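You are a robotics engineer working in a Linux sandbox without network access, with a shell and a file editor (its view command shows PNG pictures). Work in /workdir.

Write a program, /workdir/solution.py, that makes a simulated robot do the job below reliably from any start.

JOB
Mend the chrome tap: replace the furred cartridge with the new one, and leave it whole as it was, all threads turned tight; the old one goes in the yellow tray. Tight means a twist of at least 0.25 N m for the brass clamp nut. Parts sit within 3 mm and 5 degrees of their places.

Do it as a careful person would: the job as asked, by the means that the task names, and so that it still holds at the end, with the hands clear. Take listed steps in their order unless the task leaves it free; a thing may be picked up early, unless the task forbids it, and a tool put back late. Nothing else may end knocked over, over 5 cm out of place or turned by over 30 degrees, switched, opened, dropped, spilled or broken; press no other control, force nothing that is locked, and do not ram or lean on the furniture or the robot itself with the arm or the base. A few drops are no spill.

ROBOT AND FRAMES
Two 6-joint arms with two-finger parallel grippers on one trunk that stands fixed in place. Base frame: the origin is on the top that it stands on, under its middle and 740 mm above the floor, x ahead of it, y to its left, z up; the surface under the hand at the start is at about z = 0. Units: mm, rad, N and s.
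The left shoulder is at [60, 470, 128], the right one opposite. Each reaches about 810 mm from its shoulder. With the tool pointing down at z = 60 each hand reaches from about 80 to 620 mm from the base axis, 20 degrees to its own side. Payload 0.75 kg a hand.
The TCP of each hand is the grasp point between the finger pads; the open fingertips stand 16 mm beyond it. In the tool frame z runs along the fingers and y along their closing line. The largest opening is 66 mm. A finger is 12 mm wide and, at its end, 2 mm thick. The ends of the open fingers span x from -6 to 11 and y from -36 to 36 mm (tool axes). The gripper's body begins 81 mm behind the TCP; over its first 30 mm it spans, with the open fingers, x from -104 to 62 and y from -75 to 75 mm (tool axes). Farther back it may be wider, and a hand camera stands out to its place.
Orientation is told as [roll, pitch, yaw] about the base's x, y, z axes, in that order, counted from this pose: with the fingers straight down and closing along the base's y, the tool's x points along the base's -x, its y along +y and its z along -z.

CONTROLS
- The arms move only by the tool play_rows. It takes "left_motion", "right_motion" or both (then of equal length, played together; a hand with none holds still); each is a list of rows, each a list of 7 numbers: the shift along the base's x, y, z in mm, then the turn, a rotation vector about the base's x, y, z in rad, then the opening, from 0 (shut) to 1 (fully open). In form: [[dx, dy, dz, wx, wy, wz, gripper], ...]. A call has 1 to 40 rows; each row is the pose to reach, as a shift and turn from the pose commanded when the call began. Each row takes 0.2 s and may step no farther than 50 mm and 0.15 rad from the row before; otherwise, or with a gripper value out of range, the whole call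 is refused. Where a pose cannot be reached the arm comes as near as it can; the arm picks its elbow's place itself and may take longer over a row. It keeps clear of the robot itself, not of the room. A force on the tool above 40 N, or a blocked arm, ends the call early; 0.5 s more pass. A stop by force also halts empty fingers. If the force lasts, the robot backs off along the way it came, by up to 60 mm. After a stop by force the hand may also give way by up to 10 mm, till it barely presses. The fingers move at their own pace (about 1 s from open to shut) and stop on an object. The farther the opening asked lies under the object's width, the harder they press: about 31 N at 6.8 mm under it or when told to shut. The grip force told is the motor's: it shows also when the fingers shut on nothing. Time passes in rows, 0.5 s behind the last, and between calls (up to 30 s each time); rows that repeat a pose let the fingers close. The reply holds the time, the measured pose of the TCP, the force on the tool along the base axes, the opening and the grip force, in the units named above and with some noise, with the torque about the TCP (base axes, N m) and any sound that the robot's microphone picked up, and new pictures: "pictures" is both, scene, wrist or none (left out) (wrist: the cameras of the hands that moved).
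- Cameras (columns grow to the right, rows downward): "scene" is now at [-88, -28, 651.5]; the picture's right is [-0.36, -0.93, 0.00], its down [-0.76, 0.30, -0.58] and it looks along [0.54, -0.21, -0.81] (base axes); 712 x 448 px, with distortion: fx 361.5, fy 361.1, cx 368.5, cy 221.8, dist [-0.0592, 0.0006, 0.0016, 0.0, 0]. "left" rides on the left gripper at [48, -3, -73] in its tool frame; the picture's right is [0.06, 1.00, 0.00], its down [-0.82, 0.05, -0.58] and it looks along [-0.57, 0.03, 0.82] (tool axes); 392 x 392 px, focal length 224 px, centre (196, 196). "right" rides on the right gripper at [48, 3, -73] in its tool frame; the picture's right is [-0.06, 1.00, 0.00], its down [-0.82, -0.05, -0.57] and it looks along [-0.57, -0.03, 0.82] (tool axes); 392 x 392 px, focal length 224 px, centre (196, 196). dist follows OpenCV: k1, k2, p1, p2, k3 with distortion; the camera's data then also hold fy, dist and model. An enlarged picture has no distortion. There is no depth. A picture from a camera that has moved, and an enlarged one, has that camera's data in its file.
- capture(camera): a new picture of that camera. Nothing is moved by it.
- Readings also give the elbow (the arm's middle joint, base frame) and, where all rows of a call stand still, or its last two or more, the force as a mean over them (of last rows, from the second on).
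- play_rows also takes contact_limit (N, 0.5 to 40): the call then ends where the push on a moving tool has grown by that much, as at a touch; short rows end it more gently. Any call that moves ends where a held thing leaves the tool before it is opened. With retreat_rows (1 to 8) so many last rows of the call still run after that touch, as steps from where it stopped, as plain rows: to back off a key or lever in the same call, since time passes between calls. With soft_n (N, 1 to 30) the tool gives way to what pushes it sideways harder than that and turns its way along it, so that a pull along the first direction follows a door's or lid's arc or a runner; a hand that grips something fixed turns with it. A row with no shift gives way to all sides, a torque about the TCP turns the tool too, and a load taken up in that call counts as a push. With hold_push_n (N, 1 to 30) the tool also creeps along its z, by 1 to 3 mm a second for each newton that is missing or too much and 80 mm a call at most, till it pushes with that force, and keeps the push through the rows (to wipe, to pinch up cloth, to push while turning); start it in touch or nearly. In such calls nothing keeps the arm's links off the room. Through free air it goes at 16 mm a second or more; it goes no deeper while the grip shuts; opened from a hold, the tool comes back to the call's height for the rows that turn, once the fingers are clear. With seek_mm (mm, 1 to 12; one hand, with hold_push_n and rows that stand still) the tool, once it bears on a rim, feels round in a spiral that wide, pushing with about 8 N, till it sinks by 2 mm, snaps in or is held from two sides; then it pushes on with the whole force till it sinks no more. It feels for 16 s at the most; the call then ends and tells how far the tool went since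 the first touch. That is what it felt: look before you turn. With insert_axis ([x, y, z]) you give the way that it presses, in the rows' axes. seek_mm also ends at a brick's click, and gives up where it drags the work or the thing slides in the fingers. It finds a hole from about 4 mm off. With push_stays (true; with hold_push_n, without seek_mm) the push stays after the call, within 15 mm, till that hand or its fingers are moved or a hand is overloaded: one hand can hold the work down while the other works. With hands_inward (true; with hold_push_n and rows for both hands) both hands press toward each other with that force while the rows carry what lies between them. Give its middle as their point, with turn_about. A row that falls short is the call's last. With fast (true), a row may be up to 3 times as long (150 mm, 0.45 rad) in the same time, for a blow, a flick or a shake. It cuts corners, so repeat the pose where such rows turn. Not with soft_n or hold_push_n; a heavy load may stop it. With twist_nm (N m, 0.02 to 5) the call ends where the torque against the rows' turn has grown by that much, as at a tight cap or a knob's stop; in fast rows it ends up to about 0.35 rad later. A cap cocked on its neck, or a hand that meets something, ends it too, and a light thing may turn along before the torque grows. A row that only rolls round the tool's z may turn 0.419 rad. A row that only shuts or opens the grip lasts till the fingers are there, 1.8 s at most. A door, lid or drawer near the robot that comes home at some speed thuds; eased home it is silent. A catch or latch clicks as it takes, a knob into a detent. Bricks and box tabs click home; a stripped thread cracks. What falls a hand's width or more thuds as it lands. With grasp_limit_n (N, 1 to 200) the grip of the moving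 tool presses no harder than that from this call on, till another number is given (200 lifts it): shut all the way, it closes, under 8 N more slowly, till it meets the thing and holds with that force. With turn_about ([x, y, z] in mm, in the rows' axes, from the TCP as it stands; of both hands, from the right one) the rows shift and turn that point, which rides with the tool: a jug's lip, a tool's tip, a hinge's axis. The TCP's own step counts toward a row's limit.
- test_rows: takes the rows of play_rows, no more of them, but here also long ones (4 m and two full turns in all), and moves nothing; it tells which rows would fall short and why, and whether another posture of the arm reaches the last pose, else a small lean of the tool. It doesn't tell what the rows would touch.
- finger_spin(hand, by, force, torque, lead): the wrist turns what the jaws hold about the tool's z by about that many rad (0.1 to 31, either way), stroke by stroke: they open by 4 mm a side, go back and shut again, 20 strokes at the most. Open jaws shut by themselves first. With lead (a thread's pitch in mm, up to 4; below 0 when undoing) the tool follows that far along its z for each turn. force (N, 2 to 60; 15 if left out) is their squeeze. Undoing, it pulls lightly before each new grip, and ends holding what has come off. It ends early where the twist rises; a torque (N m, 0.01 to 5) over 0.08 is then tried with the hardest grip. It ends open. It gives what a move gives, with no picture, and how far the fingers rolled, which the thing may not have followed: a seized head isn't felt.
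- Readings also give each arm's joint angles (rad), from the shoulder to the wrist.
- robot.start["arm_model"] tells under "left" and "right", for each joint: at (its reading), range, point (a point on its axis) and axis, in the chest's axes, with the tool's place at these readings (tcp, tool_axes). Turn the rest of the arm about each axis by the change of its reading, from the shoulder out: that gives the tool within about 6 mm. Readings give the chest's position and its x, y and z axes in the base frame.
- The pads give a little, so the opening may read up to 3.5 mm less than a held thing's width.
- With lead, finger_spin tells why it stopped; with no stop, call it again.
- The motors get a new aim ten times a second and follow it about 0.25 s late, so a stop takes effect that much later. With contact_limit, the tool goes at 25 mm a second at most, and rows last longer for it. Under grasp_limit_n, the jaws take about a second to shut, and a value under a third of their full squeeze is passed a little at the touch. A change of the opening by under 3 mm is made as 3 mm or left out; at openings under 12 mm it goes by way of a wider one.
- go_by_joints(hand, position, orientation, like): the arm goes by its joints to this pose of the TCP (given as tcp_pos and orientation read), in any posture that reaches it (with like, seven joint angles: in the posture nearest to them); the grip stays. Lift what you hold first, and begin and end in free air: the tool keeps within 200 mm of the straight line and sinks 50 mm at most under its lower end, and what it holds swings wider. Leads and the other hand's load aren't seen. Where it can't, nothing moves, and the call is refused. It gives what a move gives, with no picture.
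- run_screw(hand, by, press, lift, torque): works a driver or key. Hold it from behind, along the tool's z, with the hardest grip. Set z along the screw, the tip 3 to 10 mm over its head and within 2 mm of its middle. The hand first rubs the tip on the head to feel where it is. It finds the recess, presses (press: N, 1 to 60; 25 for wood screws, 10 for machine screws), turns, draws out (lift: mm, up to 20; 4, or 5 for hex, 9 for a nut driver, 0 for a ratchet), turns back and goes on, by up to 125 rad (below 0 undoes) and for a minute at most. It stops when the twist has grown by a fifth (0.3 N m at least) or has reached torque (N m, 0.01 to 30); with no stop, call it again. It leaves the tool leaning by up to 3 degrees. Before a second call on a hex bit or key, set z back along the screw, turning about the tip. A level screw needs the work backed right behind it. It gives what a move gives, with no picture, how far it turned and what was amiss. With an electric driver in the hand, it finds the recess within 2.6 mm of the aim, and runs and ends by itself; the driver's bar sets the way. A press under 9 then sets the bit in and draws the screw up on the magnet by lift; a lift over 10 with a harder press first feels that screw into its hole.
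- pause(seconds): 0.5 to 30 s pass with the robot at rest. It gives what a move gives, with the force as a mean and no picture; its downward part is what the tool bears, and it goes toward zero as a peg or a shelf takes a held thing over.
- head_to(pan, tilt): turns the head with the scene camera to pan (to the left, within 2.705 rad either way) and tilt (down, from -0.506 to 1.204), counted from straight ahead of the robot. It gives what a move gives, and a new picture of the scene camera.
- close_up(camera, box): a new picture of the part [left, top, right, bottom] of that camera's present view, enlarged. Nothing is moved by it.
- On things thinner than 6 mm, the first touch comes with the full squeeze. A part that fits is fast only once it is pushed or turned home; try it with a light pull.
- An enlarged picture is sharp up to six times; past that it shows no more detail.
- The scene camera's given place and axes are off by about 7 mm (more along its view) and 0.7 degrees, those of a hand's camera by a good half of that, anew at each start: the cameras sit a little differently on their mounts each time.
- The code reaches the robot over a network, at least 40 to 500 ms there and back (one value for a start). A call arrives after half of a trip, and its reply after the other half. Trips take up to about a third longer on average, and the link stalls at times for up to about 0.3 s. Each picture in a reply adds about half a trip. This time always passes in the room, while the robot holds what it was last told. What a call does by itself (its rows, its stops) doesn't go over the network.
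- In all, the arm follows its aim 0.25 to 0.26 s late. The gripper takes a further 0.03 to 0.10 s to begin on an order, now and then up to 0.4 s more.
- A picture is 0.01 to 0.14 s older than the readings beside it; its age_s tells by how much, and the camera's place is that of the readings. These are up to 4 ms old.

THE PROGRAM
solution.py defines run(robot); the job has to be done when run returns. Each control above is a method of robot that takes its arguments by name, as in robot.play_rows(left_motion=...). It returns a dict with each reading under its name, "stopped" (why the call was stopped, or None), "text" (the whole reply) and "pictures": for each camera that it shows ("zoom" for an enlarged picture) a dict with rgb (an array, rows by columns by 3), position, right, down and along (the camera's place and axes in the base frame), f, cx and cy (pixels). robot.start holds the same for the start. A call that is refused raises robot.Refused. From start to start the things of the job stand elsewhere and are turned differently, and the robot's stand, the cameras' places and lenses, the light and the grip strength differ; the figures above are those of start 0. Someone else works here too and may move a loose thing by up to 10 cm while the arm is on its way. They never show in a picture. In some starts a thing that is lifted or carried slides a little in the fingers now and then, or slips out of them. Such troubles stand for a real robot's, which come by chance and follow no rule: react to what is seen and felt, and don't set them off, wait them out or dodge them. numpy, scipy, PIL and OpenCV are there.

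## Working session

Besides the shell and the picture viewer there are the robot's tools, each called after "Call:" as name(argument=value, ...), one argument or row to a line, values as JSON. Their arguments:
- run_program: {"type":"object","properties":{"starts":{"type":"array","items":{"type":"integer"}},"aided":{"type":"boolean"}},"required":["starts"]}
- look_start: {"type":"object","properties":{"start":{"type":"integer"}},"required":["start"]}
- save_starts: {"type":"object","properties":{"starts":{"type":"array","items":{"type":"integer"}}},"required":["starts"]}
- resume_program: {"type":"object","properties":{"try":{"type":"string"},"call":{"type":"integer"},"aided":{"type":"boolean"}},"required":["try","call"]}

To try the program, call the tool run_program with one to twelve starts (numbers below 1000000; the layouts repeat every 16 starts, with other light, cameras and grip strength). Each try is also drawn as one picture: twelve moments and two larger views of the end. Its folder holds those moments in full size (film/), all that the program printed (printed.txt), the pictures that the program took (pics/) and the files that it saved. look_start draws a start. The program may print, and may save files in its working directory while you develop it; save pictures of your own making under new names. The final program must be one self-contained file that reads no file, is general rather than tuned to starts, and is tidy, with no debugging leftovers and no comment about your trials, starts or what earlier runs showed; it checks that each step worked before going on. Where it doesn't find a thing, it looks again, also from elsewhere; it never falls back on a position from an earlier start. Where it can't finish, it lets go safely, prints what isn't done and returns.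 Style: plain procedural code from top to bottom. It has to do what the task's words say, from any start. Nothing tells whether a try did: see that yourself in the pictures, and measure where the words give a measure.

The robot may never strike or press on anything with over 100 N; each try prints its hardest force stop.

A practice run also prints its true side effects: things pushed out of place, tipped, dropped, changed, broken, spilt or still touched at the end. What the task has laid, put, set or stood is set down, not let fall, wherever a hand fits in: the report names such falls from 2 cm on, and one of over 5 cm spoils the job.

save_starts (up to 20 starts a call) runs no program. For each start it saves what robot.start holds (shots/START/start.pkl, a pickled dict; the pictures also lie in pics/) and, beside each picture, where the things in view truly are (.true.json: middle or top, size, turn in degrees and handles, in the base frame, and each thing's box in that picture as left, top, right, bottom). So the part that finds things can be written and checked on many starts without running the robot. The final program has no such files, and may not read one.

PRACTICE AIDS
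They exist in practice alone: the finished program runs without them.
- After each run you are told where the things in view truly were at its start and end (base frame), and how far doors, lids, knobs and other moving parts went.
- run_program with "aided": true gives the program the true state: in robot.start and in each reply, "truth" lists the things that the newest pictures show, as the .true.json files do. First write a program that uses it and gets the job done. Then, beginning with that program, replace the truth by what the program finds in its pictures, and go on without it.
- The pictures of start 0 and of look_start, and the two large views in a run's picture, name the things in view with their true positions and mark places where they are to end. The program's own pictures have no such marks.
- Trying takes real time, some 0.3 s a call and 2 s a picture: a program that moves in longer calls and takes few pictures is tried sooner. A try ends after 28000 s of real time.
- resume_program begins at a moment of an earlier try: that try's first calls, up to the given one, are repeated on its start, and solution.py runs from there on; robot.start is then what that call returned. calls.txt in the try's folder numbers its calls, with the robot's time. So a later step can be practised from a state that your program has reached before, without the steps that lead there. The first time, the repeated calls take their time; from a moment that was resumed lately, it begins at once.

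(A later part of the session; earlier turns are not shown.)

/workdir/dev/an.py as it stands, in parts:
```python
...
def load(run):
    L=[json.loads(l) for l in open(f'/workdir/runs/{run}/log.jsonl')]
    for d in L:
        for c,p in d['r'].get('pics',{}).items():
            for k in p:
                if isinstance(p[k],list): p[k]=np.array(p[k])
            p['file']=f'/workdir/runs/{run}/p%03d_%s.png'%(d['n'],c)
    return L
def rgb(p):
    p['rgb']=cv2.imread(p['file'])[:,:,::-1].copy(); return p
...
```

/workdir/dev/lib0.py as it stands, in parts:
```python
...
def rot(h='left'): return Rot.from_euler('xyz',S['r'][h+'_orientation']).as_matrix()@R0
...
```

View /workdir/pics/a.png

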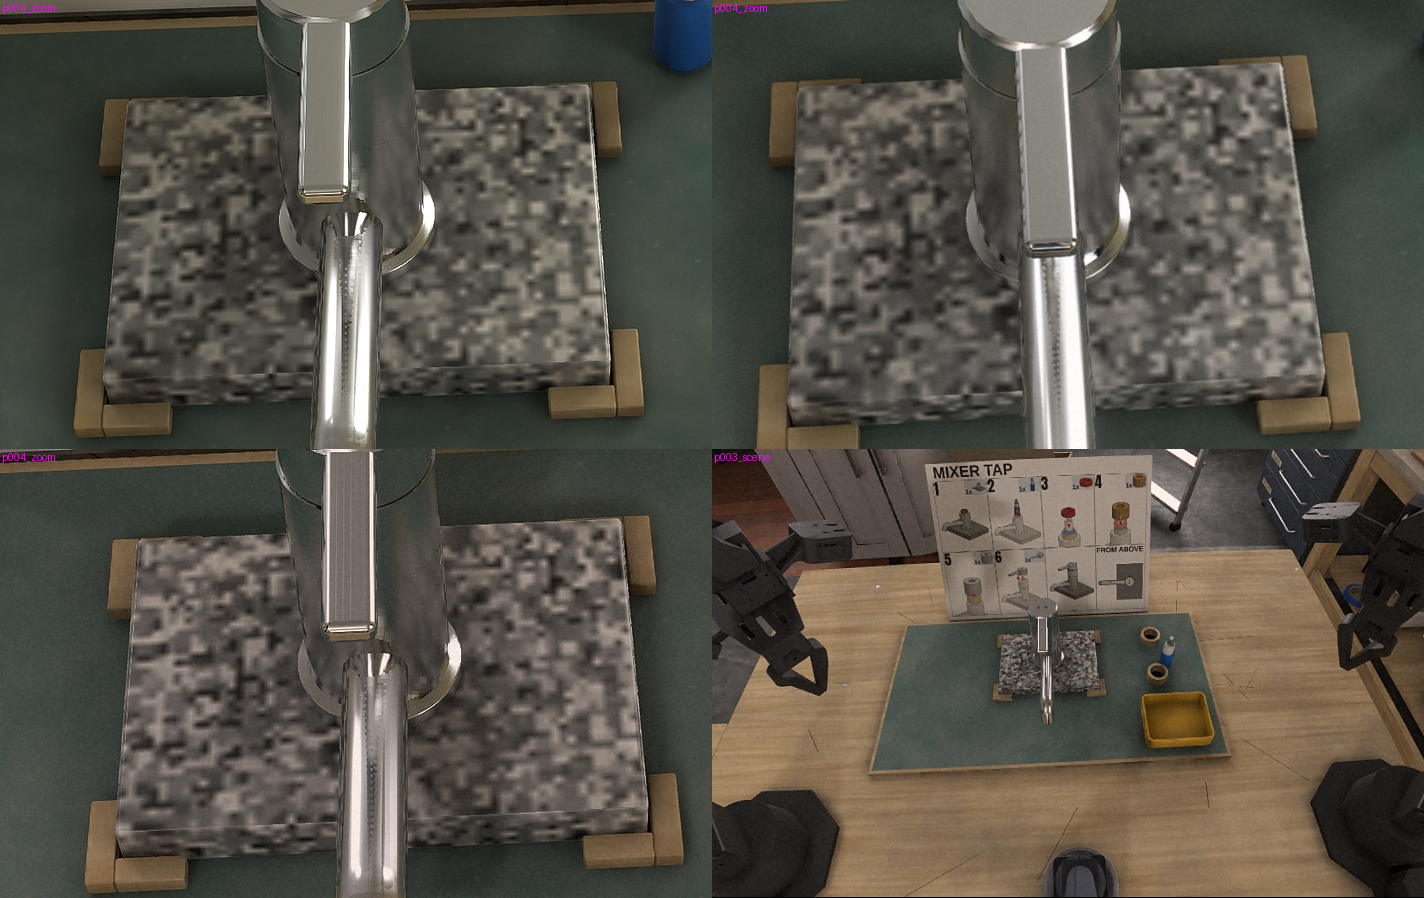

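```bash
cd /workdir; cat > dev/vis.py <<'E'
from scipy.optimize import least_squares
from scipy.ndimage import map_coordinates
MAT_Z, SLAB_Z = 9., 29.
SLAB = np.array([65., 90.])      # half sizes of the slab
RES = 2.                         # map pixels per mm
PAD = np.array([90., 115.])


def pose(R, p):
    T = np.eye(4)
    T[:3, :3], T[:3, 3] = R, p
    return T


def inv(T):
    return pose(T[:3, :3].T, -T[:3, :3].T @ T[:3, 3])


def apply(T, X):
    return np.asarray(X, float) @ T[:3, :3].T + T[:3, 3]


def small(v):
    return pose(Rot.from_rotvec(v[3:]).as_matrix(), v[:3])


def told_pose(pic):
    return pose(Rot.from_matrix(np.array([pic['right'], pic['down'], pic['along']]).T).as_matrix(), pic['position'])


def lens(pic):
    return np.array([[pic['f'], 0, pic['cx'] - .5], [0, pic.get('fy', pic['f']), pic['cy'] - .5], [0, 0, 1.]])


def project(K, T, X):
    c = apply(inv(T), X) @ K.T
    return c[..., :2] / np.maximum(c[..., 2:], 1e-6)


def plane_to_pixels(K, T, z):
    W = inv(T)
    return K @ np.c_[W[:3, 0], W[:3, 1], W[:3, 2] * z + W[:3, 3]]


def warp_points(H, xy):
    q = np.c_[xy, np.ones(len(xy))] @ H.T
    return q[:, :2] / q[:, 2:]


def top_view(img, H, half, res):
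    """img redrawn on a plane: columns run along x, rows along y, both from -half."""
    A = np.array([[1 / res, 0, -half[0]], [0, 1 / res, -half[1]], [0, 0, 1]])
    size = tuple(int(2 * h * res) + 1 for h in half)
    return cv2.warpPerspective(img.astype(np.float32), H @ A, size, flags=cv2.INTER_LINEAR | cv2.WARP_INVERSE_MAP)


def grain(g, res):
    g = np.sqrt(np.maximum(g, 0) + 4)
    return cv2.GaussianBlur(g, (0, 0), .7 * res) - cv2.GaussianBlur(g, (0, 0), 4 * res)


def square_up(img, H):
    """Shift, turn and scale H till the slab's side edges and far edge lie where they belong."""
    for reach in (22, 5, 3):
        top = top_view(img, H, PAD, RES)
        core = top[int((PAD[1] - 60) * RES):int((PAD[1] + 60) * RES), int((PAD[0] - 35) * RES):int((PAD[0] + 35) * RES)]
        k = np.median(core[..., 1] / (core[..., 0] + 1))
        teal = top[..., 1] - k * top[..., 0]
        s = np.arange(-reach - 4, reach + 4.01, .25)
        rows, gaps = [], []
        for mid, n, half in [((x, 90 * y), (0, y), 9) for x in (-18, 0, 18) for y in (-1, 1)] + [((65, y), (1, 0), 6) for y in (-50, 50)]:
            mid, n = np.array(mid, float), np.array(n, float)
            t = np.array([-n[1], n[0]])
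            P = (mid + s[:, None, None] * n + np.linspace(-half, half, 25)[:, None] * t + PAD) * RES
            prof = map_coordinates(teal, [P[..., 1], P[..., 0]], order=1, mode='nearest').mean(1)
            step = np.convolve(prof, np.r_[np.ones(8), -np.ones(8)], 'same')
            step[:16] = step[-16:] = 0
            i = int(np.argmax(step))
            lo, hi = prof[i - 10:i - 5].mean(), prof[i + 5:i + 10].mean()
            gaps.append(s[i + 5] - .125 - .25 * np.clip((prof[i - 5:i + 5] - lo) / (hi - lo + 1e-6), 0, 1).sum())
            rows.append([n[0], n[1], mid @ n, n[1] * mid[0] - n[0] * mid[1]])
        fit = least_squares(lambda v: np.array(rows) @ v - gaps, np.zeros(4), loss='soft_l1', f_scale=.5)
        x, y, a, b = fit.x
        H = H @ np.array([[1 + a, -b, x], [b, 1 + a, y], [0, 0, 1]])
    return H, fit.fun


def make_map(img, H, T):
    """The slab's grain from above, and the spots on it that the tap does not hide from the camera at T."""
    g = grain(top_view(img.mean(2), H, PAD, RES), RES)
    spots = np.array([(x, y) for x in np.arange(-56, 57, 7.) for y in np.arange(-80, 81, 7.27)])
    return dict(fine=g, coarse=g[::2, ::2].copy(), spots=np.round(spots))


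def match(slab, gray, K, T, res, size, reach, least):
    """Slab spots and the pixels that show them, searched round where the pose T puts them."""
    H = plane_to_pixels(K, T, SLAB_Z)
    ref = slab['fine' if res == RES else 'coarse']
    half = PAD + reach
    scale = np.linalg.norm(T[:3, 3] - [0, 0, SLAB_Z]) / K[0, 0] * res
    if scale < .8:
        gray = cv2.GaussianBlur(gray, (0, 0), .45 / scale)
    g = grain(top_view(gray, H, half, res), res)
    h, r = int(size * res), int(reach * res)
    spots, seen = [], []
    for xy in slab['spots'][::1 if reach < 8 else 2]:
        if (np.abs(xy) + size > SLAB).any():
            continue
        u, v = ((xy + PAD) * res).astype(int)
        c = cv2.matchTemplate(g[v - h:v + h + 2 * r + 1, u - h:u + h + 2 * r + 1], ref[v - h:v + h + 1, u - h:u + h + 1], cv2.TM_CCOEFF_NORMED)
        _, best, _, (i, j) = cv2.minMaxLoc(c)
        if best < least or not (0 < i < 2 * r and 0 < j < 2 * r):
            continue
        sub = [.5 * (a - b) / (a + b - 2 * best - 1e-9) for a, b in ((c[j, i - 1], c[j, i + 1]), (c[j - 1, i], c[j + 1, i]))]
        spots.append(xy)
        seen.append(xy + (np.array([i, j]) + sub - r) / res)
    return np.array(spots).reshape(-1, 2), np.array(seen).reshape(-1, 2), H


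def locate(slab, pic, guess, wide=True):
    """The true pose of a camera from the slab's grain, with the matches used; None where too little is seen."""
    gray, K, T = pic['rgb'].astype(np.float32).mean(2), lens(pic), guess
    for res, size, reach, least, tol in ([(1, 11, 45, .5, 3.)] if wide else []) + [(1, 9, 10, .6, 1.2), (2, 7, 3, .75, .6), (2, 7, 2, .8, .4)]:
        spots, seen, H = match(slab, gray, K, T, res, size, reach, least)
        if len(spots) < 6:
            return None
        _, ok = cv2.estimateAffine2D(spots, seen, ransacReprojThreshold=tol, maxIters=3000)
        if ok is None or ok.sum() < 6:
            return None
        ok = ok.ravel() > 0 if reach > 2 else np.ones(len(ok), bool)
        spots, px = spots[ok], warp_points(H, seen[ok])
        X, mm = np.c_[spots, np.full(len(spots), SLAB_Z)], np.linalg.norm(T[:3, 3] - [0, 0, SLAB_Z]) / K[0, 0]
        prior = np.repeat([.01, 2.], 3) * tol / 3
        fit = least_squares(lambda v: np.r_[(project(K, T @ small(v), X) - px).ravel() * mm, v * prior], np.zeros(6), loss='soft_l1', f_scale=tol / 4, x_scale=[100] * 3 + [1] * 3)
        T = T @ small(fit.x)
    good = np.hypot(*fit.fun[:-6].reshape(-1, 2).T) < .45
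    if good.sum() < 12:
        return None
    cov = np.linalg.inv(fit.jac.T @ fit.jac) * np.mean(fit.fun[:-6].reshape(-1, 2)[good] ** 2) * 4
    return dict(T=T, K=K, spots=spots[good], px=px[good], mm=mm, rms=np.sqrt(np.mean(fit.fun[:-6].reshape(-1, 2)[good] ** 2)), sigma=np.degrees(np.sqrt(np.trace(cov[3:, 3:]))))


def true_shape(views):
    """The stretch, shear and keystone of the map that make all views of it agree."""
    def bend(v):
        return np.array([[1 + v[0], v[1], 0], [0, 1, 0], [v[2] / 100, v[3] / 100, 1]])

    def gaps(v):
        out = [v[:4] * 5]
        for k, w in enumerate(views):
            X = np.c_[warp_points(bend(v), w['spots']), np.full(len(w['spots']), SLAB_Z)]
            out.append((project(w['K'], w['T'] @ small(v[4 + 6 * k:10 + 6 * k]), X) - w['px']).ravel() * w['mm'])
        return np.concatenate(out)
    fit = least_squares(gaps, np.zeros(4 + 6 * len(views)), x_scale='jac')
    print('shape', fit.x[:4].round(4), np.sqrt(np.mean(fit.fun ** 2)).round(3))
    return bend(fit.x)
E
cat > dev/t1.py <<'E'
import sys,time;sys.path.insert(0,'/workdir/dev')
from an import *
exec(open('/workdir/dev/vis.py').read())
def build(run,c,ns):
    L=load(run);z=rgb(L[4]['r']['pics']['zoom'])
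    W=pose(np.eye(3),[-c[0],-c[1],0])
    T=W@told_pose(z);H=plane_to_pixels(lens(z),T,SLAB_Z)
    for it in range(3):
        H,f=square_up(z['rgb'],H);print('edges',f)
        slab=make_map(z['rgb'],H,T)
        V=[]
        for n in ns:
            p=rgb(list(L[n]['r']['pics'].values())[0]);G=W@told_pose(p);t0=time.time()
            v=locate(slab,p,G)
            if v is None: print(n,None);continue
            V.append(v);print(n,len(v['spots']),round(v['rms'],3),round(v['sigma'],3),v['T'][:3,3]-G[:3,3],np.degrees(Rot.from_matrix(v['T'][:3,:3]@G[:3,:3].T).as_rotvec()),round(time.time()-t0,2))
        H=H@np.linalg.inv(true_shape(V))
    return slab,W
if __name__=='__main__':
    for run,c in (('006_start2',(390,40)),('006_start5',(290,-10)),('006_start9',(390,40))):
        build(run,c,(8,9,12,13))
E
python3 dev/t1.py; python3 -c "
import pickle
for i in range(16):
    d=pickle.load(open(f'shots/{i}/start.pkl','rb'));p=d['pictures']
    print(i,p['left']['f'],p['right']['f'],p['left'].get('dist'),p['left']['cx'],p['scene']['f'],p['scene']['position'],d['left_tcp_pos'],d['right_tcp_pos'])"
```

```text
edges [-0.19  -0.095 -0.166 -0.061  0.452  0.162  0.048 -0.048]
8 152 0.085 0.141 [-11.687  -1.343   2.748] [ 1.79  -5.089 -0.846] 0.34
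9 155 0.079 0.12 [-11.514  -1.451   2.786] [ 1.818 -5.05  -0.854] 0.33
12 135 0.074 0.127 [-14.633  -3.962  -1.265] [ 1.305 -5.054 -0.874] 0.33
13 137 0.065 0.106 [-14.879  -4.098  -1.423] [ 1.329 -5.113 -0.876] 0.33
shape [-0.003  0.005  0.002 -0.002] 0.067
edges [-0.244 -0.026 -0.144 -0.066  0.512  0.093  0.084 -0.084]
8 156 0.075 0.123 [-8.235 -2.186  3.667] [ 1.96  -4.313 -0.782] 0.33
9 157 0.067 0.102 [-8.09  -2.291  3.701] [ 1.988 -4.283 -0.795] 0.34
12 134 0.067 0.12 [-12.112  -6.613   0.279] [ 1.813 -4.47  -0.668] 0.33
13 135 0.056 0.097 [-12.409  -6.699   0.069] [ 1.827 -4.544 -0.669] 0.34
shape [ 0.    -0.    -0.001 -0.001] 0.066
edges [-0.242 -0.019 -0.144 -0.064  0.508  0.084  0.086 -0.086]
8 156 0.074 0.121 [-8.469 -2.422  3.796] [ 2.011 -4.345 -0.751] 0.34
9 157 0.067 0.101 [-8.342 -2.528  3.826] [ 2.039 -4.319 -0.763] 0.34
12 134 0.067 0.118 [-12.361  -6.766   0.264] [ 1.833 -4.511 -0.639] 0.34
13 136 0.057 0.095 [-12.636  -6.847   0.067] [ 1.845 -4.579 -0.641] 0.33
shape [-0.  0.  0. -0.] 0.066
edges [ 0.021 -0.084  0.015 -0.009 -0.037  0.094 -0.042  0.042]
8 166 0.082 0.118 [ 7.591  5.41  -2.328] [ 2.55  -2.615  0.243] 0.34
9 166 0.082 0.113 [ 7.74   5.302 -2.307] [ 2.571 -2.584  0.241] 0.36
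12 171 0.075 0.103 [ 6.666  8.868 -4.052] [ 2.413 -2.511  0.265] 0.37
13 170 0.074 0.1 [ 6.461  9.031 -4.164] [ 2.372 -2.564  0.265] 0.41
shape [ 0.004  0.004 -0.001 -0.003] 0.065
edges [-0.122  0.01   0.118  0.009  0.004 -0.019  0.027 -0.027]
8 166 0.056 0.076 [ 8.609  3.144 -0.176] [ 3.131 -2.223  0.345] 0.39
9 167 0.065 0.091 [ 8.815  3.02  -0.146] [ 3.156 -2.179  0.342] 0.35
12 169 0.061 0.084 [ 5.585  6.075 -2.928] [ 2.978 -2.578  0.497] 0.42
13 168 0.057 0.077 [ 5.434  6.158 -2.983] [ 2.958 -2.615  0.497] 0.37
shape [ 0.     0.001  0.001 -0.   ] 0.059
edges [-0.159 -0.004  0.087  0.012  0.067 -0.007  0.04  -0.04 ]
8 167 0.061 0.082 [9.081 3.049 0.05 ] [ 3.163 -2.13   0.299] 0.4
9 167 0.064 0.09 [9.304 2.929 0.082] [ 3.187 -2.083  0.295] 0.4
12 169 0.06 0.082 [ 5.793  5.888 -2.661] [ 3.031 -2.528  0.467] 0.39
13 168 0.056 0.075 [ 5.64   5.975 -2.716] [ 3.01  -2.565  0.466] 0.39
shape [ 0. -0. -0.  0.] 0.06
edges [ 0.268 -0.126  0.098  0.045 -0.444  0.079 -0.144  0.144]
8 166 0.118 0.185 [-2.519  4.371 -2.679] [-1.612 -0.114  0.855] 0.36
9 166 0.115 0.176 [-2.568  4.388 -2.683] [-1.648 -0.118  0.842] 0.36
12 147 0.098 0.174 [-0.676  6.637 -1.374] [-2.174  0.588  0.602] 0.38
13 149 0.102 0.176 [-0.948  6.645 -1.451] [-2.18   0.541  0.625] 0.31
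shape [ 0.     0.008 -0.    -0.002] 0.064
edges [ 0.017 -0.072 -0.005 -0.005 -0.012  0.077 -0.032  0.032]
8 171 0.071 0.095 [ 1.343  2.016 -0.171] [-1.007  0.877  0.944] 0.43
9 169 0.063 0.089 [ 1.473  2.016 -0.175] [-1.039  0.914  0.928] 0.42
12 151 0.067 0.107 [1.049 2.159 1.11 ] [-1.25   1.126  0.909] 0.38
13 149 0.056 0.087 [0.743 2.235 1.01 ] [-1.271  1.071  0.931] 0.34
shape [ 0.     0.001  0.001 -0.   ] 0.065
edges [ 0.168 -0.046  0.136  0.002 -0.358  0.044 -0.099  0.099]
8 170 0.071 0.095 [ 1.698  1.74  -0.05 ] [-0.943  0.968  0.998] 0.39
9 169 0.063 0.088 [ 1.814  1.742 -0.058] [-0.976  1.002  0.982] 0.36
12 151 0.067 0.106 [1.23  1.721 1.193] [-1.169  1.167  0.981] 0.33
13 149 0.055 0.085 [0.928 1.798 1.095] [-1.191  1.112  1.002] 0.36
shape [-0. -0. -0.  0.] 0.064
0 223.8 223.8 None 196.0 361.5 [-88.  -28.  651.5] [272.7, 93.1, 289.7] [266.2, -110.1, 289.7]
1 223.8 223.8 None 196.0 392.8 [-89.8 -10.9 644.8] [275.9, 84.6, 289.2] [254.9, -135.2, 312.6]
2 223.8 223.8 None 196.0 399.0 [-81.  -23.2 658. ] [259.6, 646.9, 282.2] [268.8, -103.8, 289.7]
3 223.8 223.8 None 196.0 353.3 [-88.6  13.4 646.4] [265.9, 112.1, 290.0] [267.9, -107.7, 289.6]
4 223.8 223.8 None 196.0 381.6 [-82.2  -8.  652.6] [318.7, 152.4, 290.1] [312.2, -164.6, 289.8]
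5 223.8 223.8 None 196.0 383.5 [-95.3 -17.4 641.1] [396.9, 469.2, 284.5] [303.5, -179.0, 290.2]
6 223.8 223.8 None 196.0 348.9 [-83.2 -25.6 656.2] [266.9, 109.9, 289.4] [267.0, -109.9, 289.6]
7 223.8 223.8 None 196.0 387.4 [-83.4  -7.5 651.1] [270.8, 99.8, 289.8] [270.5, -100.4, 290.0]
8 223.8 223.8 None 196.0 326.7 [-82.4 -29.4 658.9] [264.7, 115.1, 290.1] [314.9, -160.6, 290.0]
9 223.8 223.8 None 196.0 416.7 [-83.4 -11.  651.6] [263.1, 119.2, 289.9] [261.8, -121.6, 313.2]
10 223.8 223.8 None 196.0 366.7 [-95.8  12.6 639.7] [271.6, 96.9, 289.4] [318.4, -151.8, 290.0]
11 223.8 223.8 None 196.0 329.6 [-87.2 -30.8 653.7] [269.5, 102.7, 289.7] [268.3, -106.8, 289.9]
12 223.8 223.8 None 196.0 327.8 [-90.5 -14.1 644.7] [279.0, 73.6, 289.7] [317.5, -153.2, 289.7]
13 223.8 223.8 None 196.0 389.9 [-92.2 -33.2 649.5] [273.1, 93.2, 289.4] [262.2, -119.6, 290.0]
14 223.8 223.8 None 196.0 330.4 [-92.2  20.9 644.6] [264.7, 115.4, 289.8] [265.5, -113.3, 289.3]
15 223.8 223.8 None 196.0 410.7 [-85.9  -3.1 647.9] [262.3, 644.3, 283.8] [268.4, -104.6, 289.3]
```

```bash
cd /workdir
cat > dev/t2.py <<'E'
from t1 import *
import io,contextlib,pickle
with contextlib.redirect_stdout(io.StringIO()): slab,W=build('006_start2',(390,40),(8,9,12,13))
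L=load('005_start2');A=Arm(L[0]['r']);D=[];last=None
for d in L[1:]:
    r=d['r']
    if 'left_tcp_pos' in r:last=r
    if d['call']=='capture':
        p=rgb(r['pics']['left']);G=W@told_pose(p)
        G2=G.copy();G2[:3,:3]=Rot.from_rotvec(np.radians([2,-4.4,-.7])).as_matrix()@G[:3,:3];G2[:3,3]+=[-9,-3,2]
        v=locate(slab,p,G2)
        if v is None:print(d['n'],None);continue
        q=np.array(last['left_joint angles'])[IDX]
        M=inv(pose(rot(last),last['left_tcp_pos']))@told_pose(p)
        print(d['n'],len(v['spots']),round(v['rms'],2),round(v['sigma'],2),(v['T'][:3,3]-G[:3,3]).round(1),np.degrees(Rot.from_matrix(v['T'][:3,:3]@G[:3,:3].T).as_rotvec()).round(2),'q',q.round(2),M[:3,3].round(1),last['left_contact_force'])
        D.append(dict(n=d['n'],T=v['T'],G=G,q=q,v=v,r=last))
pickle.dump((D,W,L[0]['r']),open('/tmp/d2.pkl','wb'))
E
cd dev; python3 t2.py
```

```text
6 164 0.08 0.11 [-10.2  -4.5   2.4] [ 1.94 -4.31 -0.68] q [0.92 0.44 1.05 0.01 1.66 0.05] [ 46.6  -2.6 -72.2] [-8.1, 11.3, -5.3]
9 96 0.09 0.21 [-10.9  -4.3   1.3] [ 1.81 -4.44 -0.66] q [ 0.93  0.44  1.04 -0.01  1.48  0.05] [ 46.4  -2.9 -72. ] [3.5, -5.8, 3.8]
12 None
15 118 0.08 0.13 [-13.1  -8.6  -0.3] [ 1.7  -4.55 -0.67] q [ 0.97  0.53  0.9  -0.16  1.5   0.62] [ 46.5  -3.6 -72. ] [-9.3, 13.1, -6.2]
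18 None
21 157 0.07 0.11 [-8.2 -2.2  4. ] [ 1.98 -4.34 -0.89] q [ 0.87  0.45  1.07 -0.01  1.64 -0.34] [ 46.   -2.3 -72.2] [1.3, -1.0, -5.6]
24 162 0.07 0.1 [-11.5  -7.6   0.8] [ 2.16 -4.27 -0.72] q [ 0.88  0.44  1.06 -0.    1.63  0.53] [ 46.1  -3.4 -71.7] [2.9, -3.6, 5.1]
27 146 0.08 0.13 [-3.2 -1.7  6.8] [ 1.88 -4.39 -0.79] q [ 0.87  0.46  1.06  0.    1.64 -1.23] [ 47.3  -1.  -72.2] [1.5, -1.4, 2.0]
30 229 0.08 0.07 [-13.6 -10.5  -1.6] [ 1.56 -4.66 -0.62] q [1.01 0.49 1.   0.   1.68 1.01] [ 46.4  -3.7 -71.9] [10.1, -15.3, 4.1]
33 171 0.08 0.07 [-13.   -7.   -0.2] [ 1.61 -4.62 -0.52] q [1.   0.46 1.01 0.   1.67 0.48] [ 46.6  -3.5 -72.2] [9.0, -14.8, 4.5]
36 226 0.08 0.06 [-11.8 -13.5  -1.5] [ 1.51 -4.61 -0.47] q [ 1.02  0.46  1.   -0.01  1.68  1.54] [ 47.8  -4.5 -72.2] [-2.6, 4.1, 1.8]
39 146 0.09 0.07 [-6.2  2.1  3.8] [ 2.42 -4.19 -1.37] q [ 0.74 -0.03  1.71  0.09  1.3  -0.51] [ 46.5  -2.3 -71.7] [7.9, -6.4, 3.2]
42 127 0.1 0.1 [-6.   2.6  2.9] [ 2.19 -4.06 -2.47] q [ 0.75  0.04  1.91  0.09  1.04 -0.51] [ 46.7  -2.2 -72. ] [-0.1, -0.2, 3.8]
45 146 0.09 0.07 [-3.3  2.6  3.8] [ 2.63 -3.8  -2.17] q [ 0.64  0.23  1.64  0.15  1.18 -0.98] [ 46.8  -1.8 -71.8] [-8.2, 7.1, -2.1]
48 114 0.13 0.08 [-8.5  2.   1.2] [ 1.41 -3.91 -3.32] q [ 0.85 -0.11  2.24 -0.    0.74 -0.02] [ 46.5  -3.  -71.5] [5.7, -6.5, 0.0]
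51 138 0.1 0.08 [-7.9  1.4  2.1] [ 1.89 -4.37 -1.63] q [ 0.84 -0.25  1.95  0.01  1.18 -0.03] [ 46.3  -2.7 -71.7] [0.5, 0.1, -6.4]
54 232 0.09 0.05 [-16.1  -8.5  -1.8] [ 0.13 -4.82 -0.79] q [ 1.31  0.53  0.92 -0.23  1.54  0.96] [ 46.6  -3.7 -71.5] [-0.2, -1.7, 2.1]
57 101 0.09 0.07 [-15.8  -7.1  -2.4] [ 0.05 -4.7  -1.97] q [ 1.3   0.53  1.2  -0.22  1.28  1.  ] [ 46.5  -3.5 -71.6] [-0.4, -0.3, -3.6]
60 238 0.1 0.05 [-16.   -8.7  -1.8] [ 0.1  -4.82 -0.76] q [ 1.3   0.53  0.92 -0.21  1.54  0.94] [ 46.7  -3.2 -71.4] [-2.6, 9.7, -5.6]
63 None
64 None
70 105 0.08 0.14 [-10.2  -4.    1.4] [ 1.86 -4.35 -1.04] q [ 0.92  0.37  1.2  -0.01  1.31  0.05] [ 46.7  -2.8 -71.8] [3.2, -4.3, -1.7]
72 103 0.08 0.14 [-10.1  -4.    1.4] [ 1.86 -4.32 -1.04] q [ 0.92  0.37  1.2  -0.01  1.31  0.05] [ 46.5  -2.8 -71.9] [1.9, -4.2, -2.0]
74 102 0.08 0.14 [-10.   -3.7   1.5] [ 1.86 -4.31 -1.06] q [ 0.92  0.37  1.2  -0.01  1.31  0.05] [ 46.6  -3.  -71.6] [0.0, 0.0, -2.9]
76 102 0.08 0.15 [-10.4  -3.5   1.3] [ 1.79 -4.4  -1.06] q [ 0.92  0.37  1.2  -0.01  1.31  0.05] [ 46.8  -2.9 -71.6] [-1.0, 1.4, -4.1]
78 103 0.09 0.15 [-10.5  -3.6   1.2] [ 1.81 -4.39 -1.06] q [ 0.92  0.37  1.2  -0.01  1.31  0.05] [ 46.6  -3.  -72.1] [-3.0, 2.8, -3.0]
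80 102 0.09 0.15 [-10.3  -3.8   1.3] [ 1.83 -4.35 -1.05] q [ 0.92  0.37  1.2  -0.01  1.31  0.05] [ 46.4  -3.  -72.2] [-2.5, 2.6, -4.6]
82 105 0.1 0.19 [-10.1  -3.8   1.3] [ 1.84 -4.31 -1.05] q [ 0.92  0.37  1.2  -0.01  1.31  0.05] [ 46.5  -3.1 -72.1] [-0.4, 0.4, -2.2]
84 101 0.09 0.16 [-10.6  -3.5   1.1] [ 1.82 -4.4  -1.05] q [ 0.92  0.37  1.2  -0.01  1.31  0.05] [ 46.3  -2.8 -71.9] [1.8, -2.0, -1.2]
86 102 0.09 0.16 [-10.5  -3.7   1.2] [ 1.84 -4.36 -1.05] q [ 0.92  0.37  1.2  -0.01  1.31  0.05] [ 46.4  -2.7 -71.8] [7.7, -9.8, 1.7]
88 103 0.08 0.13 [-10.5  -4.    1.2] [ 1.84 -4.39 -1.05] q [ 0.92  0.37  1.2  -0.01  1.31  0.05] [ 46.6  -2.8 -72. ] [9.1, -10.8, 2.3]
90 103 0.07 0.13 [-10.5  -4.2   1.1] [ 1.87 -4.38 -1.04] q [ 0.92  0.37  1.2  -0.01  1.31  0.05] [ 46.6  -2.8 -72.1] [9.4, -11.2, 2.8]
92 113 0.09 0.15 [-11.   -3.2   1.1] [ 1.71 -4.53 -1.09] q [ 0.92  0.36  1.21 -0.01  1.31  0.05] [ 46.5  -2.7 -71.5] [10.2, -13.2, 4.1]
94 123 0.1 0.15 [-10.6  -3.3   1.3] [ 1.75 -4.44 -1.11] q [ 0.92  0.36  1.22 -0.01  1.31  0.05] [ 46.4  -2.7 -71.5] [10.1, -13.4, 4.7]
96 123 0.08 0.13 [-10.7  -3.6   1.3] [ 1.78 -4.44 -1.08] q [ 0.92  0.36  1.22 -0.01  1.31  0.05] [ 46.7  -2.7 -71.8] [9.0, -12.6, 3.7]
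98 123 0.08 0.13 [-10.3  -4.1   1.5] [ 1.92 -4.34 -1.08] q [ 0.92  0.36  1.22 -0.01  1.31  0.05] [ 46.5  -2.7 -71.8] [10.3, -13.5, 2.9]
100 123 0.09 0.14 [-10.4  -4.    1.5] [ 1.92 -4.36 -1.08] q [ 0.92  0.36  1.22 -0.01  1.31  0.05] [ 46.4  -2.7 -71.7] [9.5, -12.0, 3.3]
102 123 0.09 0.13 [-10.5  -4.    1.4] [ 1.93 -4.39 -1.08] q [ 0.92  0.36  1.22 -0.01  1.31  0.05] [ 46.4  -2.7 -71.7] [9.2, -11.7, 2.6]
104 121 0.08 0.12 [-10.2  -4.    1.5] [ 1.92 -4.34 -1.08] q [ 0.92  0.36  1.22 -0.01  1.31  0.05] [ 46.5  -2.7 -71.8] [4.5, -7.2, 0.3]
106 126 0.09 0.14 [-10.3  -3.9   1.4] [ 1.91 -4.36 -1.09] q [ 0.92  0.36  1.22 -0.01  1.31  0.05] [ 46.5  -2.7 -71.8] [0.4, -1.1, -2.9]
108 125 0.09 0.14 [-10.7  -3.9   1.4] [ 1.91 -4.41 -1.07] q [ 0.92  0.36  1.22 -0.01  1.31  0.05] [ 46.6  -2.6 -71.8] [2.4, -2.9, -1.5]
110 124 0.09 0.13 [-10.7  -3.7   1.3] [ 1.85 -4.4  -1.09] q [ 0.92  0.36  1.22 -0.01  1.31  0.05] [ 46.6  -2.6 -71.9] [0.3, 1.4, -3.5]
112 121 0.1 0.17 [-10.6  -3.1   1.2] [ 1.7  -4.46 -1.09] q [ 0.92  0.36  1.22 -0.01  1.31  0.05] [ 46.5  -2.9 -71.6] [-2.7, 4.1, -5.9]
114 111 0.09 0.15 [-10.3  -3.5   1.4] [ 1.79 -4.37 -1.07] q [ 0.92  0.36  1.21 -0.01  1.31  0.05] [ 46.7  -2.8 -71.8] [-2.9, 2.7, -5.4]
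116 107 0.07 0.12 [-10.4  -3.7   1.5] [ 1.82 -4.39 -1.05] q [ 0.92  0.36  1.21 -0.01  1.32  0.05] [ 46.4  -2.8 -71.5] [-3.5, 3.9, -5.5]
118 110 0.08 0.14 [-10.3  -3.8   1.5] [ 1.84 -4.36 -1.04] q [ 0.92  0.36  1.21 -0.01  1.32  0.05] [ 46.3  -2.8 -71.6] [-1.4, 2.7, -5.2]
120 109 0.09 0.15 [-10.2  -3.8   1.4] [ 1.83 -4.35 -1.  ] q [ 0.92  0.36  1.2  -0.01  1.32  0.05] [ 46.6  -2.6 -71.9] [-4.1, 4.9, -5.3]
122 105 0.08 0.13 [-10.3  -3.8   1.4] [ 1.84 -4.36 -1.  ] q [ 0.92  0.36  1.2  -0.01  1.32  0.05] [ 46.5  -2.5 -71.9] [-2.7, 4.3, -3.3]
124 106 0.08 0.14 [-10.2  -3.8   1.4] [ 1.84 -4.35 -1.  ] q [ 0.92  0.36  1.2  -0.01  1.32  0.05] [ 46.5  -2.6 -71.8] [1.2, -0.8, 1.6]
126 102 0.08 0.15 [-10.4  -3.6   1.3] [ 1.76 -4.4  -1.  ] q [ 0.92  0.36  1.2  -0.01  1.32  0.05] [ 46.7  -2.6 -71.6] [5.2, -8.0, 4.4]
128 102 0.07 0.13 [-10.5  -3.4   1.1] [ 1.77 -4.42 -1.02] q [ 0.92  0.36  1.21 -0.01  1.31  0.05] [ 46.2  -2.8 -71.8] [5.2, -7.7, 4.1]
```

```bash
cd /workdir/dev; cat > t3.py <<'E'
from t1 import *
import pickle
D,W,st=pickle.load(open('/tmp/d2.pkl','rb'));A=Arm(st)
D=[d for d in D if d['n']<62 or d['n'] in (70,92,112,128)]
Rc=Rot.from_matrix(np.array([[.06,1,0],[-.82,.05,-.58],[-.57,.03,.82]]).T).as_matrix()
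M0=pose(Rc,[48,-3,-73])
for d in D:
    d['q']=A.ik(np.array(d['r']['left_tcp_pos']),rot(d['r']),d['q'])
def grav(q):
    p,R,J=A.fk(q)
    # lever arms: gripper mass at 90 behind tcp, forearm and upper arm
    w=p-R[:,2]*110
    Jw=J[:3]+np.cross(J[3:].T,w-p).T
    return -Jw[2]/500
def model(v,q):
    g=grav(q)
    p,R,J=A.fk(q+v[:6]+v[6:12]*g)
    return small(v[18:24])@W@pose(R,p)@M0@small(v[12:18])
for name,sig in dict(offs=[.05]*6+[1e-6]*6+[4]*3+[.01]*3+[8]*3+[1e-6,1e-6,.02],el=[.05]*6+[.05]*6+[4]*3+[.01]*3+[8]*3+[1e-6,1e-6,.02],base=[.05]*6+[.05]*6+[4]*3+[.01]*3+[8]*3+[.02]*3).items():
    sig=np.array(sig)
    def f(u):
        v=u*sig;o=[]
        for d in D:
            T=model(v,d['q']);o.append(np.r_[(T[:3,3]-d['T'][:3,3])/.3,Rot.from_matrix(T[:3,:3]@d['T'][:3,:3].T).as_rotvec()/.0015])
        return np.r_[np.ravel(o),u]
    r=least_squares(f,np.zeros(24));e=r.fun[:-24].reshape(-1,6)*([.3]*3+[.086]*3)
    print(name,(r.x*sig).reshape(4,6),'rms',np.sqrt((e**2).mean(0)),'max',np.abs(e).max(0),sep='\n')
print(e.round(2))
E
python3 t3.py
```

```text
offs
[[ 0.032  0.008  0.006 -0.08  -0.036  0.009]
 [-0.     0.    -0.     0.     0.     0.   ]
 [-1.372 -3.549 -8.015 -0.003  0.004  0.003]
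 [-2.152 -2.656  3.375  0.    -0.     0.006]]
rms
[0.558 0.535 0.831 0.089 0.099 0.083]
max
[1.137 0.927 1.793 0.166 0.225 0.207]
el
[[ 0.032 -0.012  0.041 -0.081 -0.03   0.01 ]
 [-0.     0.015 -0.055  0.021 -0.002 -0.   ]
 [-1.371 -3.226 -8.765 -0.002  0.003  0.002]
 [-0.822 -4.061 -0.195  0.    -0.     0.005]]
rms
[0.567 0.459 0.687 0.093 0.082 0.073]
max
[1.266 0.775 1.524 0.184 0.176 0.148]
base
[[ 0.03   0.004  0.044 -0.076 -0.031  0.009]
 [ 0.     0.014 -0.054  0.118 -0.002 -0.   ]
 [-1.404 -3.355 -7.805  0.     0.003  0.002]
 [ 1.388 -6.285 10.933 -0.014 -0.016  0.004]]
rms
[0.458 0.329 0.315 0.113 0.073 0.07 ]
max
[1.055 0.603 0.761 0.212 0.164 0.158]
[[-0.52  0.01 -0.76 -0.03 -0.14  0.02]
 [ 0.05  0.47 -0.26 -0.08 -0.01 -0.02]
 [-0.62  0.09 -0.23 -0.21  0.16  0.01]
 [-0.43  0.   -0.34  0.01 -0.05  0.07]
 [-1.06  0.01 -0.38 -0.13 -0.11  0.1 ]
 [ 0.59 -0.14  0.25  0.14 -0.09  0.09]
 [ 0.29 -0.33  0.38  0.11  0.03 -0.09]
 [ 0.7   0.45 -0.19 -0.    0.01  0.01]
 [ 0.7  -0.27  0.19 -0.05  0.09 -0.06]
 [ 0.46 -0.   -0.11 -0.11 -0.    0.05]
 [-0.01 -0.56  0.24  0.06  0.07 -0.07]
 [-0.56 -0.53  0.47  0.12  0.08  0.09]
 [-0.08 -0.3   0.35  0.07  0.08 -0.  ]
 [ 0.37 -0.5  -0.04 -0.12 -0.03  0.07]
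 [ 0.08  0.34 -0.09  0.16 -0.04 -0.16]
 [ 0.37  0.35  0.49  0.2  -0.04 -0.09]
 [ 0.01  0.11  0.13  0.1  -0.04 -0.1 ]
 [-0.31  0.6  -0.28 -0.17 -0.06  0.  ]
 [ 0.2  -0.06  0.23  0.04  0.04  0.01]
 [ 0.04 -0.05  0.09  0.04 -0.01  0.02]
 [-0.28  0.31 -0.16 -0.08 -0.1   0.02]]
```

```bash
cd /workdir/dev
cat > t4.py <<'E'
from t1 import *
import pickle
ims=[]
for i in range(16):
    d=pickle.load(open(f'../shots/{i}/start.pkl','rb'))
    for h in('left','right'):
        M=inv(pose(rot(d,h),d[h+'_tcp_pos']))@told_pose(d['pictures'][h])
        if i<6:print(i,h,M[:3,3].round(1),M[:3,0],M[:3,2])
    if i<8: ims.append(cv2.resize(d['pictures']['left']['rgb'][135:205,90:300],None,fx=3.4,fy=3.4,interpolation=cv2.INTER_CUBIC))
M=np.vstack([np.hstack(ims[i:i+2]) for i in range(0,8,2)])
cv2.imwrite('../pics/a.png',(255*(M[:,:,::-1]/255.)**.6).astype(np.uint8))
E
python3 t4.py
```

```text
0 left [ 46.9  -4.2 -72. ] [ 0.059  0.998 -0.001] [-0.574  0.035  0.818]
0 right [ 48.8   3.2 -74.2] [-0.06   0.998 -0.002] [-0.573 -0.033  0.819]
1 left [ 48.7  -1.8 -72.3] [0.061 0.998 0.002] [-0.575  0.033  0.818]
1 right [ 47.    3.1 -73.9] [-0.059  0.998  0.002] [-0.575 -0.035  0.817]
2 left [ 46.8  -3.8 -72. ] [0.059 0.998 0.001] [-0.575  0.033  0.817]
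2 right [ 48.2   2.8 -74.1] [-0.062  0.998 -0.   ] [-0.574 -0.035  0.818]
3 left [ 46.4  -3.8 -71.9] [0.061 0.998 0.002] [-0.574  0.033  0.818]
3 right [ 48.9   2.6 -74.2] [-0.06   0.998  0.001] [-0.574 -0.035  0.818]
4 left [ 47.5  -1.8 -72.2] [0.059 0.998 0.   ] [-0.574  0.034  0.818]
4 right [ 47.2   2.1 -74. ] [-0.061  0.998  0.   ] [-0.573 -0.035  0.819]
5 left [ 47.1  -4.2 -72.2] [0.061 0.998 0.001] [-0.574  0.035  0.818]
5 right [ 48.3   3.4 -74.3] [-0.059  0.998  0.001] [-0.573 -0.035  0.819]
```

View /workdir/pics/a.png

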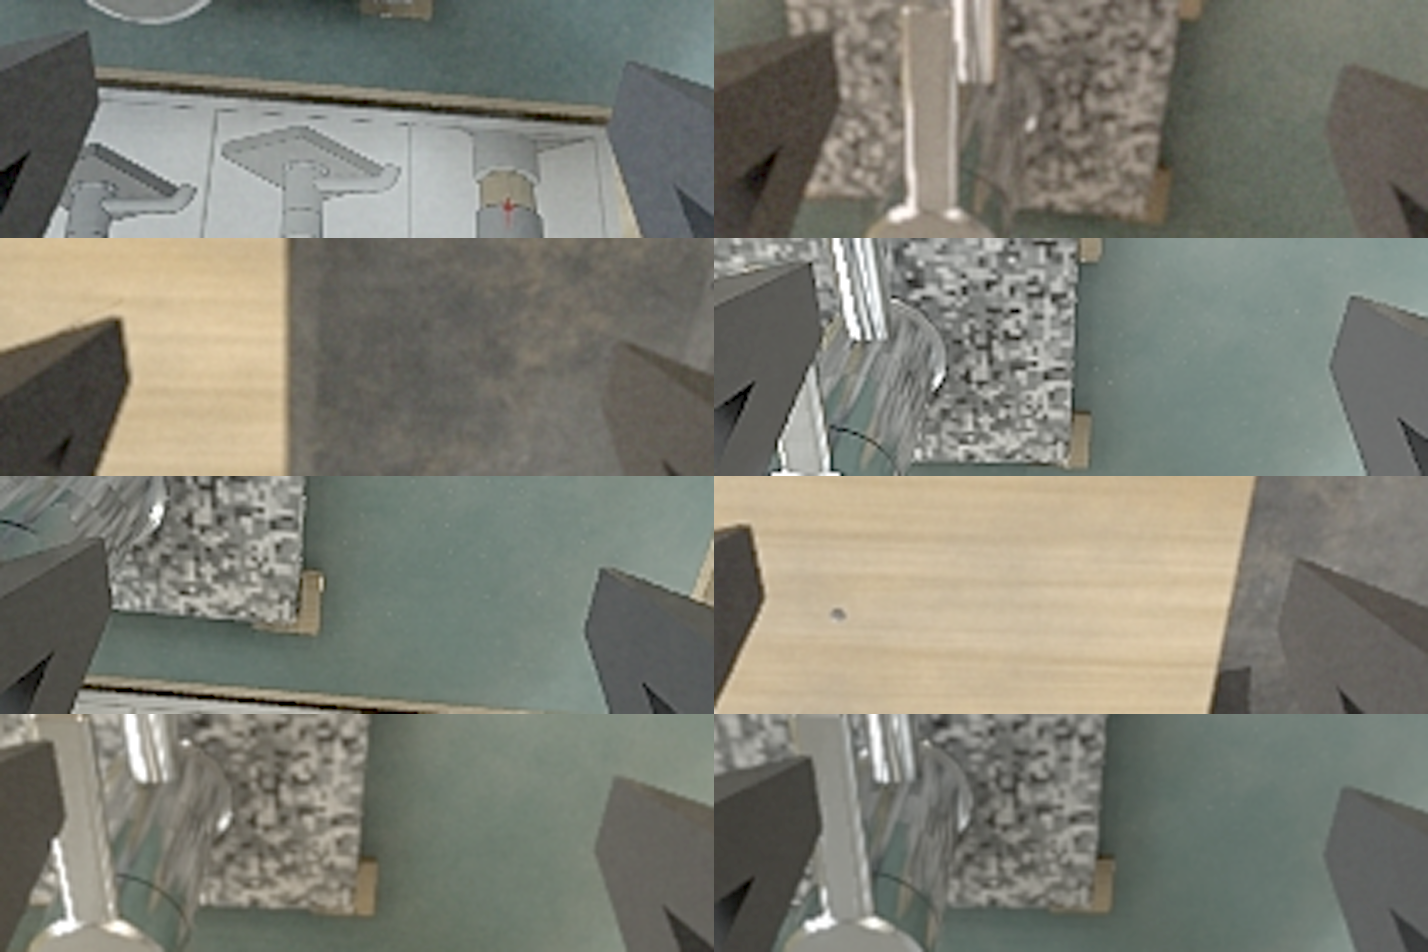

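```bash
cd /workdir/dev
cat > edge.py <<'E'
def slopes(pic, blur=1.):
    g = cv2.GaussianBlur(np.sqrt(pic['rgb'].astype(np.float32) + 4), (0, 0), blur)
    return cv2.Sobel(g, cv2.CV_32F, 1, 0, scale=.125 * blur), cv2.Sobel(g, cv2.CV_32F, 0, 1, scale=.125 * blur)


def sample(img, px):
    flat = px.reshape(-1, px.shape[-2], 2).astype(np.float32)
    return cv2.remap(img, flat[..., 0], flat[..., 1], cv2.INTER_LINEAR).reshape(px.shape[:-1] + img.shape[2:])


def edge_strength(slope, px, normal):
    """How strongly the colour changes at these pixels across, and not along, the expected edge."""
    gx, gy = sample(slope[0], px), sample(slope[1], px)
    nx, ny = normal[..., :1], normal[..., 1:]
    return np.maximum(np.linalg.norm(gx * nx + gy * ny, axis=-1) - np.linalg.norm(gy * nx - gx * ny, axis=-1), 0)


def line(a, b, n=12):
    a, b = np.array(a, float), np.array(b, float)
    return np.c_[a + np.linspace(.08, .92, n)[:, None] * (b - a), np.tile((b - a) / np.linalg.norm(b - a), (n, 1))]


def circle(r, z, start=0, end=360, n=60):
    a = np.radians(np.linspace(start, end, n, endpoint=False))
    return np.c_[r * np.cos(a), r * np.sin(a), np.full(n, z), -np.sin(a), np.cos(a), np.zeros(n)]


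def drawn(K, T, outline):
    """Pixels and pixel normals of an outline (rows of point and direction) for a camera at T."""
    px = project(K, T, outline[:, :3])
    t = project(K, T, outline[:, :3] + .05 * outline[:, 3:]) - px
    t /= np.linalg.norm(t, axis=1, keepdims=True) + 1e-12
    return px, np.c_[t[:, 1], -t[:, 0]]


def fit_outline(views, spread, tries=(), reaches=(8, 5, 3, 2), cap=.25):
    """Find the numbers v that lay outlines on the pictures' edges.

    Each view is (picture, function of v that gives pixels and normals). The best of the tries is refined;
    spread says how far each number is expected from zero. Gives v and the share of the outline that was seen.
    """
    spread = np.array(spread, float)
    v = np.zeros(len(spread))
    if len(tries):
        coarse = [slopes(pic, 2.) for pic, _ in views]
        score = [np.mean([np.minimum(edge_strength(s, *draw(t)), cap).mean() for s, (_, draw) in zip(coarse, views)]) for t in tries]
        v = np.array(tries[int(np.argmax(score))], float)
    fine = [slopes(pic, 1.2) for pic, _ in views]
    for reach in reaches:
        s = np.arange(-reach, reach + .01, .25)
        marks = []
        for slope, (_, draw) in zip(fine, views):
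            px, n = draw(v)
            e = edge_strength(slope, px[:, None] + s[:, None] * n[:, None], n[:, None])
            i = np.argmax(e * (1 - .5 * (s / reach) ** 2), 1)
            peak = e[np.arange(len(i)), i]
            weight = np.clip(peak / (.4 * cap), 0, 1) * (np.abs(s[i]) < reach)
            marks.append((px + s[i, None] * n, n, weight))

        def gaps(u):
            return np.concatenate([((draw(u * spread)[0] - at) * n).sum(1) * w for (_, draw), (at, n, w) in zip(views, marks)] + [.3 * u])
        fit = least_squares(gaps, v / spread, loss='cauchy', f_scale=max(.6, reach / 4), diff_step=1e-4, x_scale=1.)
        v = fit.x * spread
    weight = np.concatenate([m[2] for m in marks])
    return v, np.mean((np.abs(fit.fun[:len(weight)]) < 1.2 * weight) & (weight > .4))
E
cat > t5.py <<'E'
from t1 import *
exec(open('/workdir/dev/edge.py').read())
P='/workdir/runs/004_start0/pics/'
def ld(n):
    p={k:(np.array(v) if isinstance(v,list) else v) for k,v in json.load(open(P+n+'.json')).items()};p['rgb']=cv2.imread(P+n+'.png')[:,:,::-1].copy();return p
ims=[]
for n in ('008_zoom','012_zoom','015_zoom','019_zoom'):
    p=ld(n);print(p['f'],p['cx'],p['cy'])
    im=cv2.resize(p['rgb'][90:230],None,fx=3,fy=3,interpolation=cv2.INTER_CUBIC)
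    ims.append(im[:330])
cv2.imwrite('../pics/a.png',(255*(np.vstack(ims[:3])[:,:,::-1]/255.)**.5).astype(np.uint8))
E
python3 t5.py
```

```text
447.7 196.0 196.0
447.7 196.0 196.0
447.7 196.0 196.0
447.7 196.0 196.0
```

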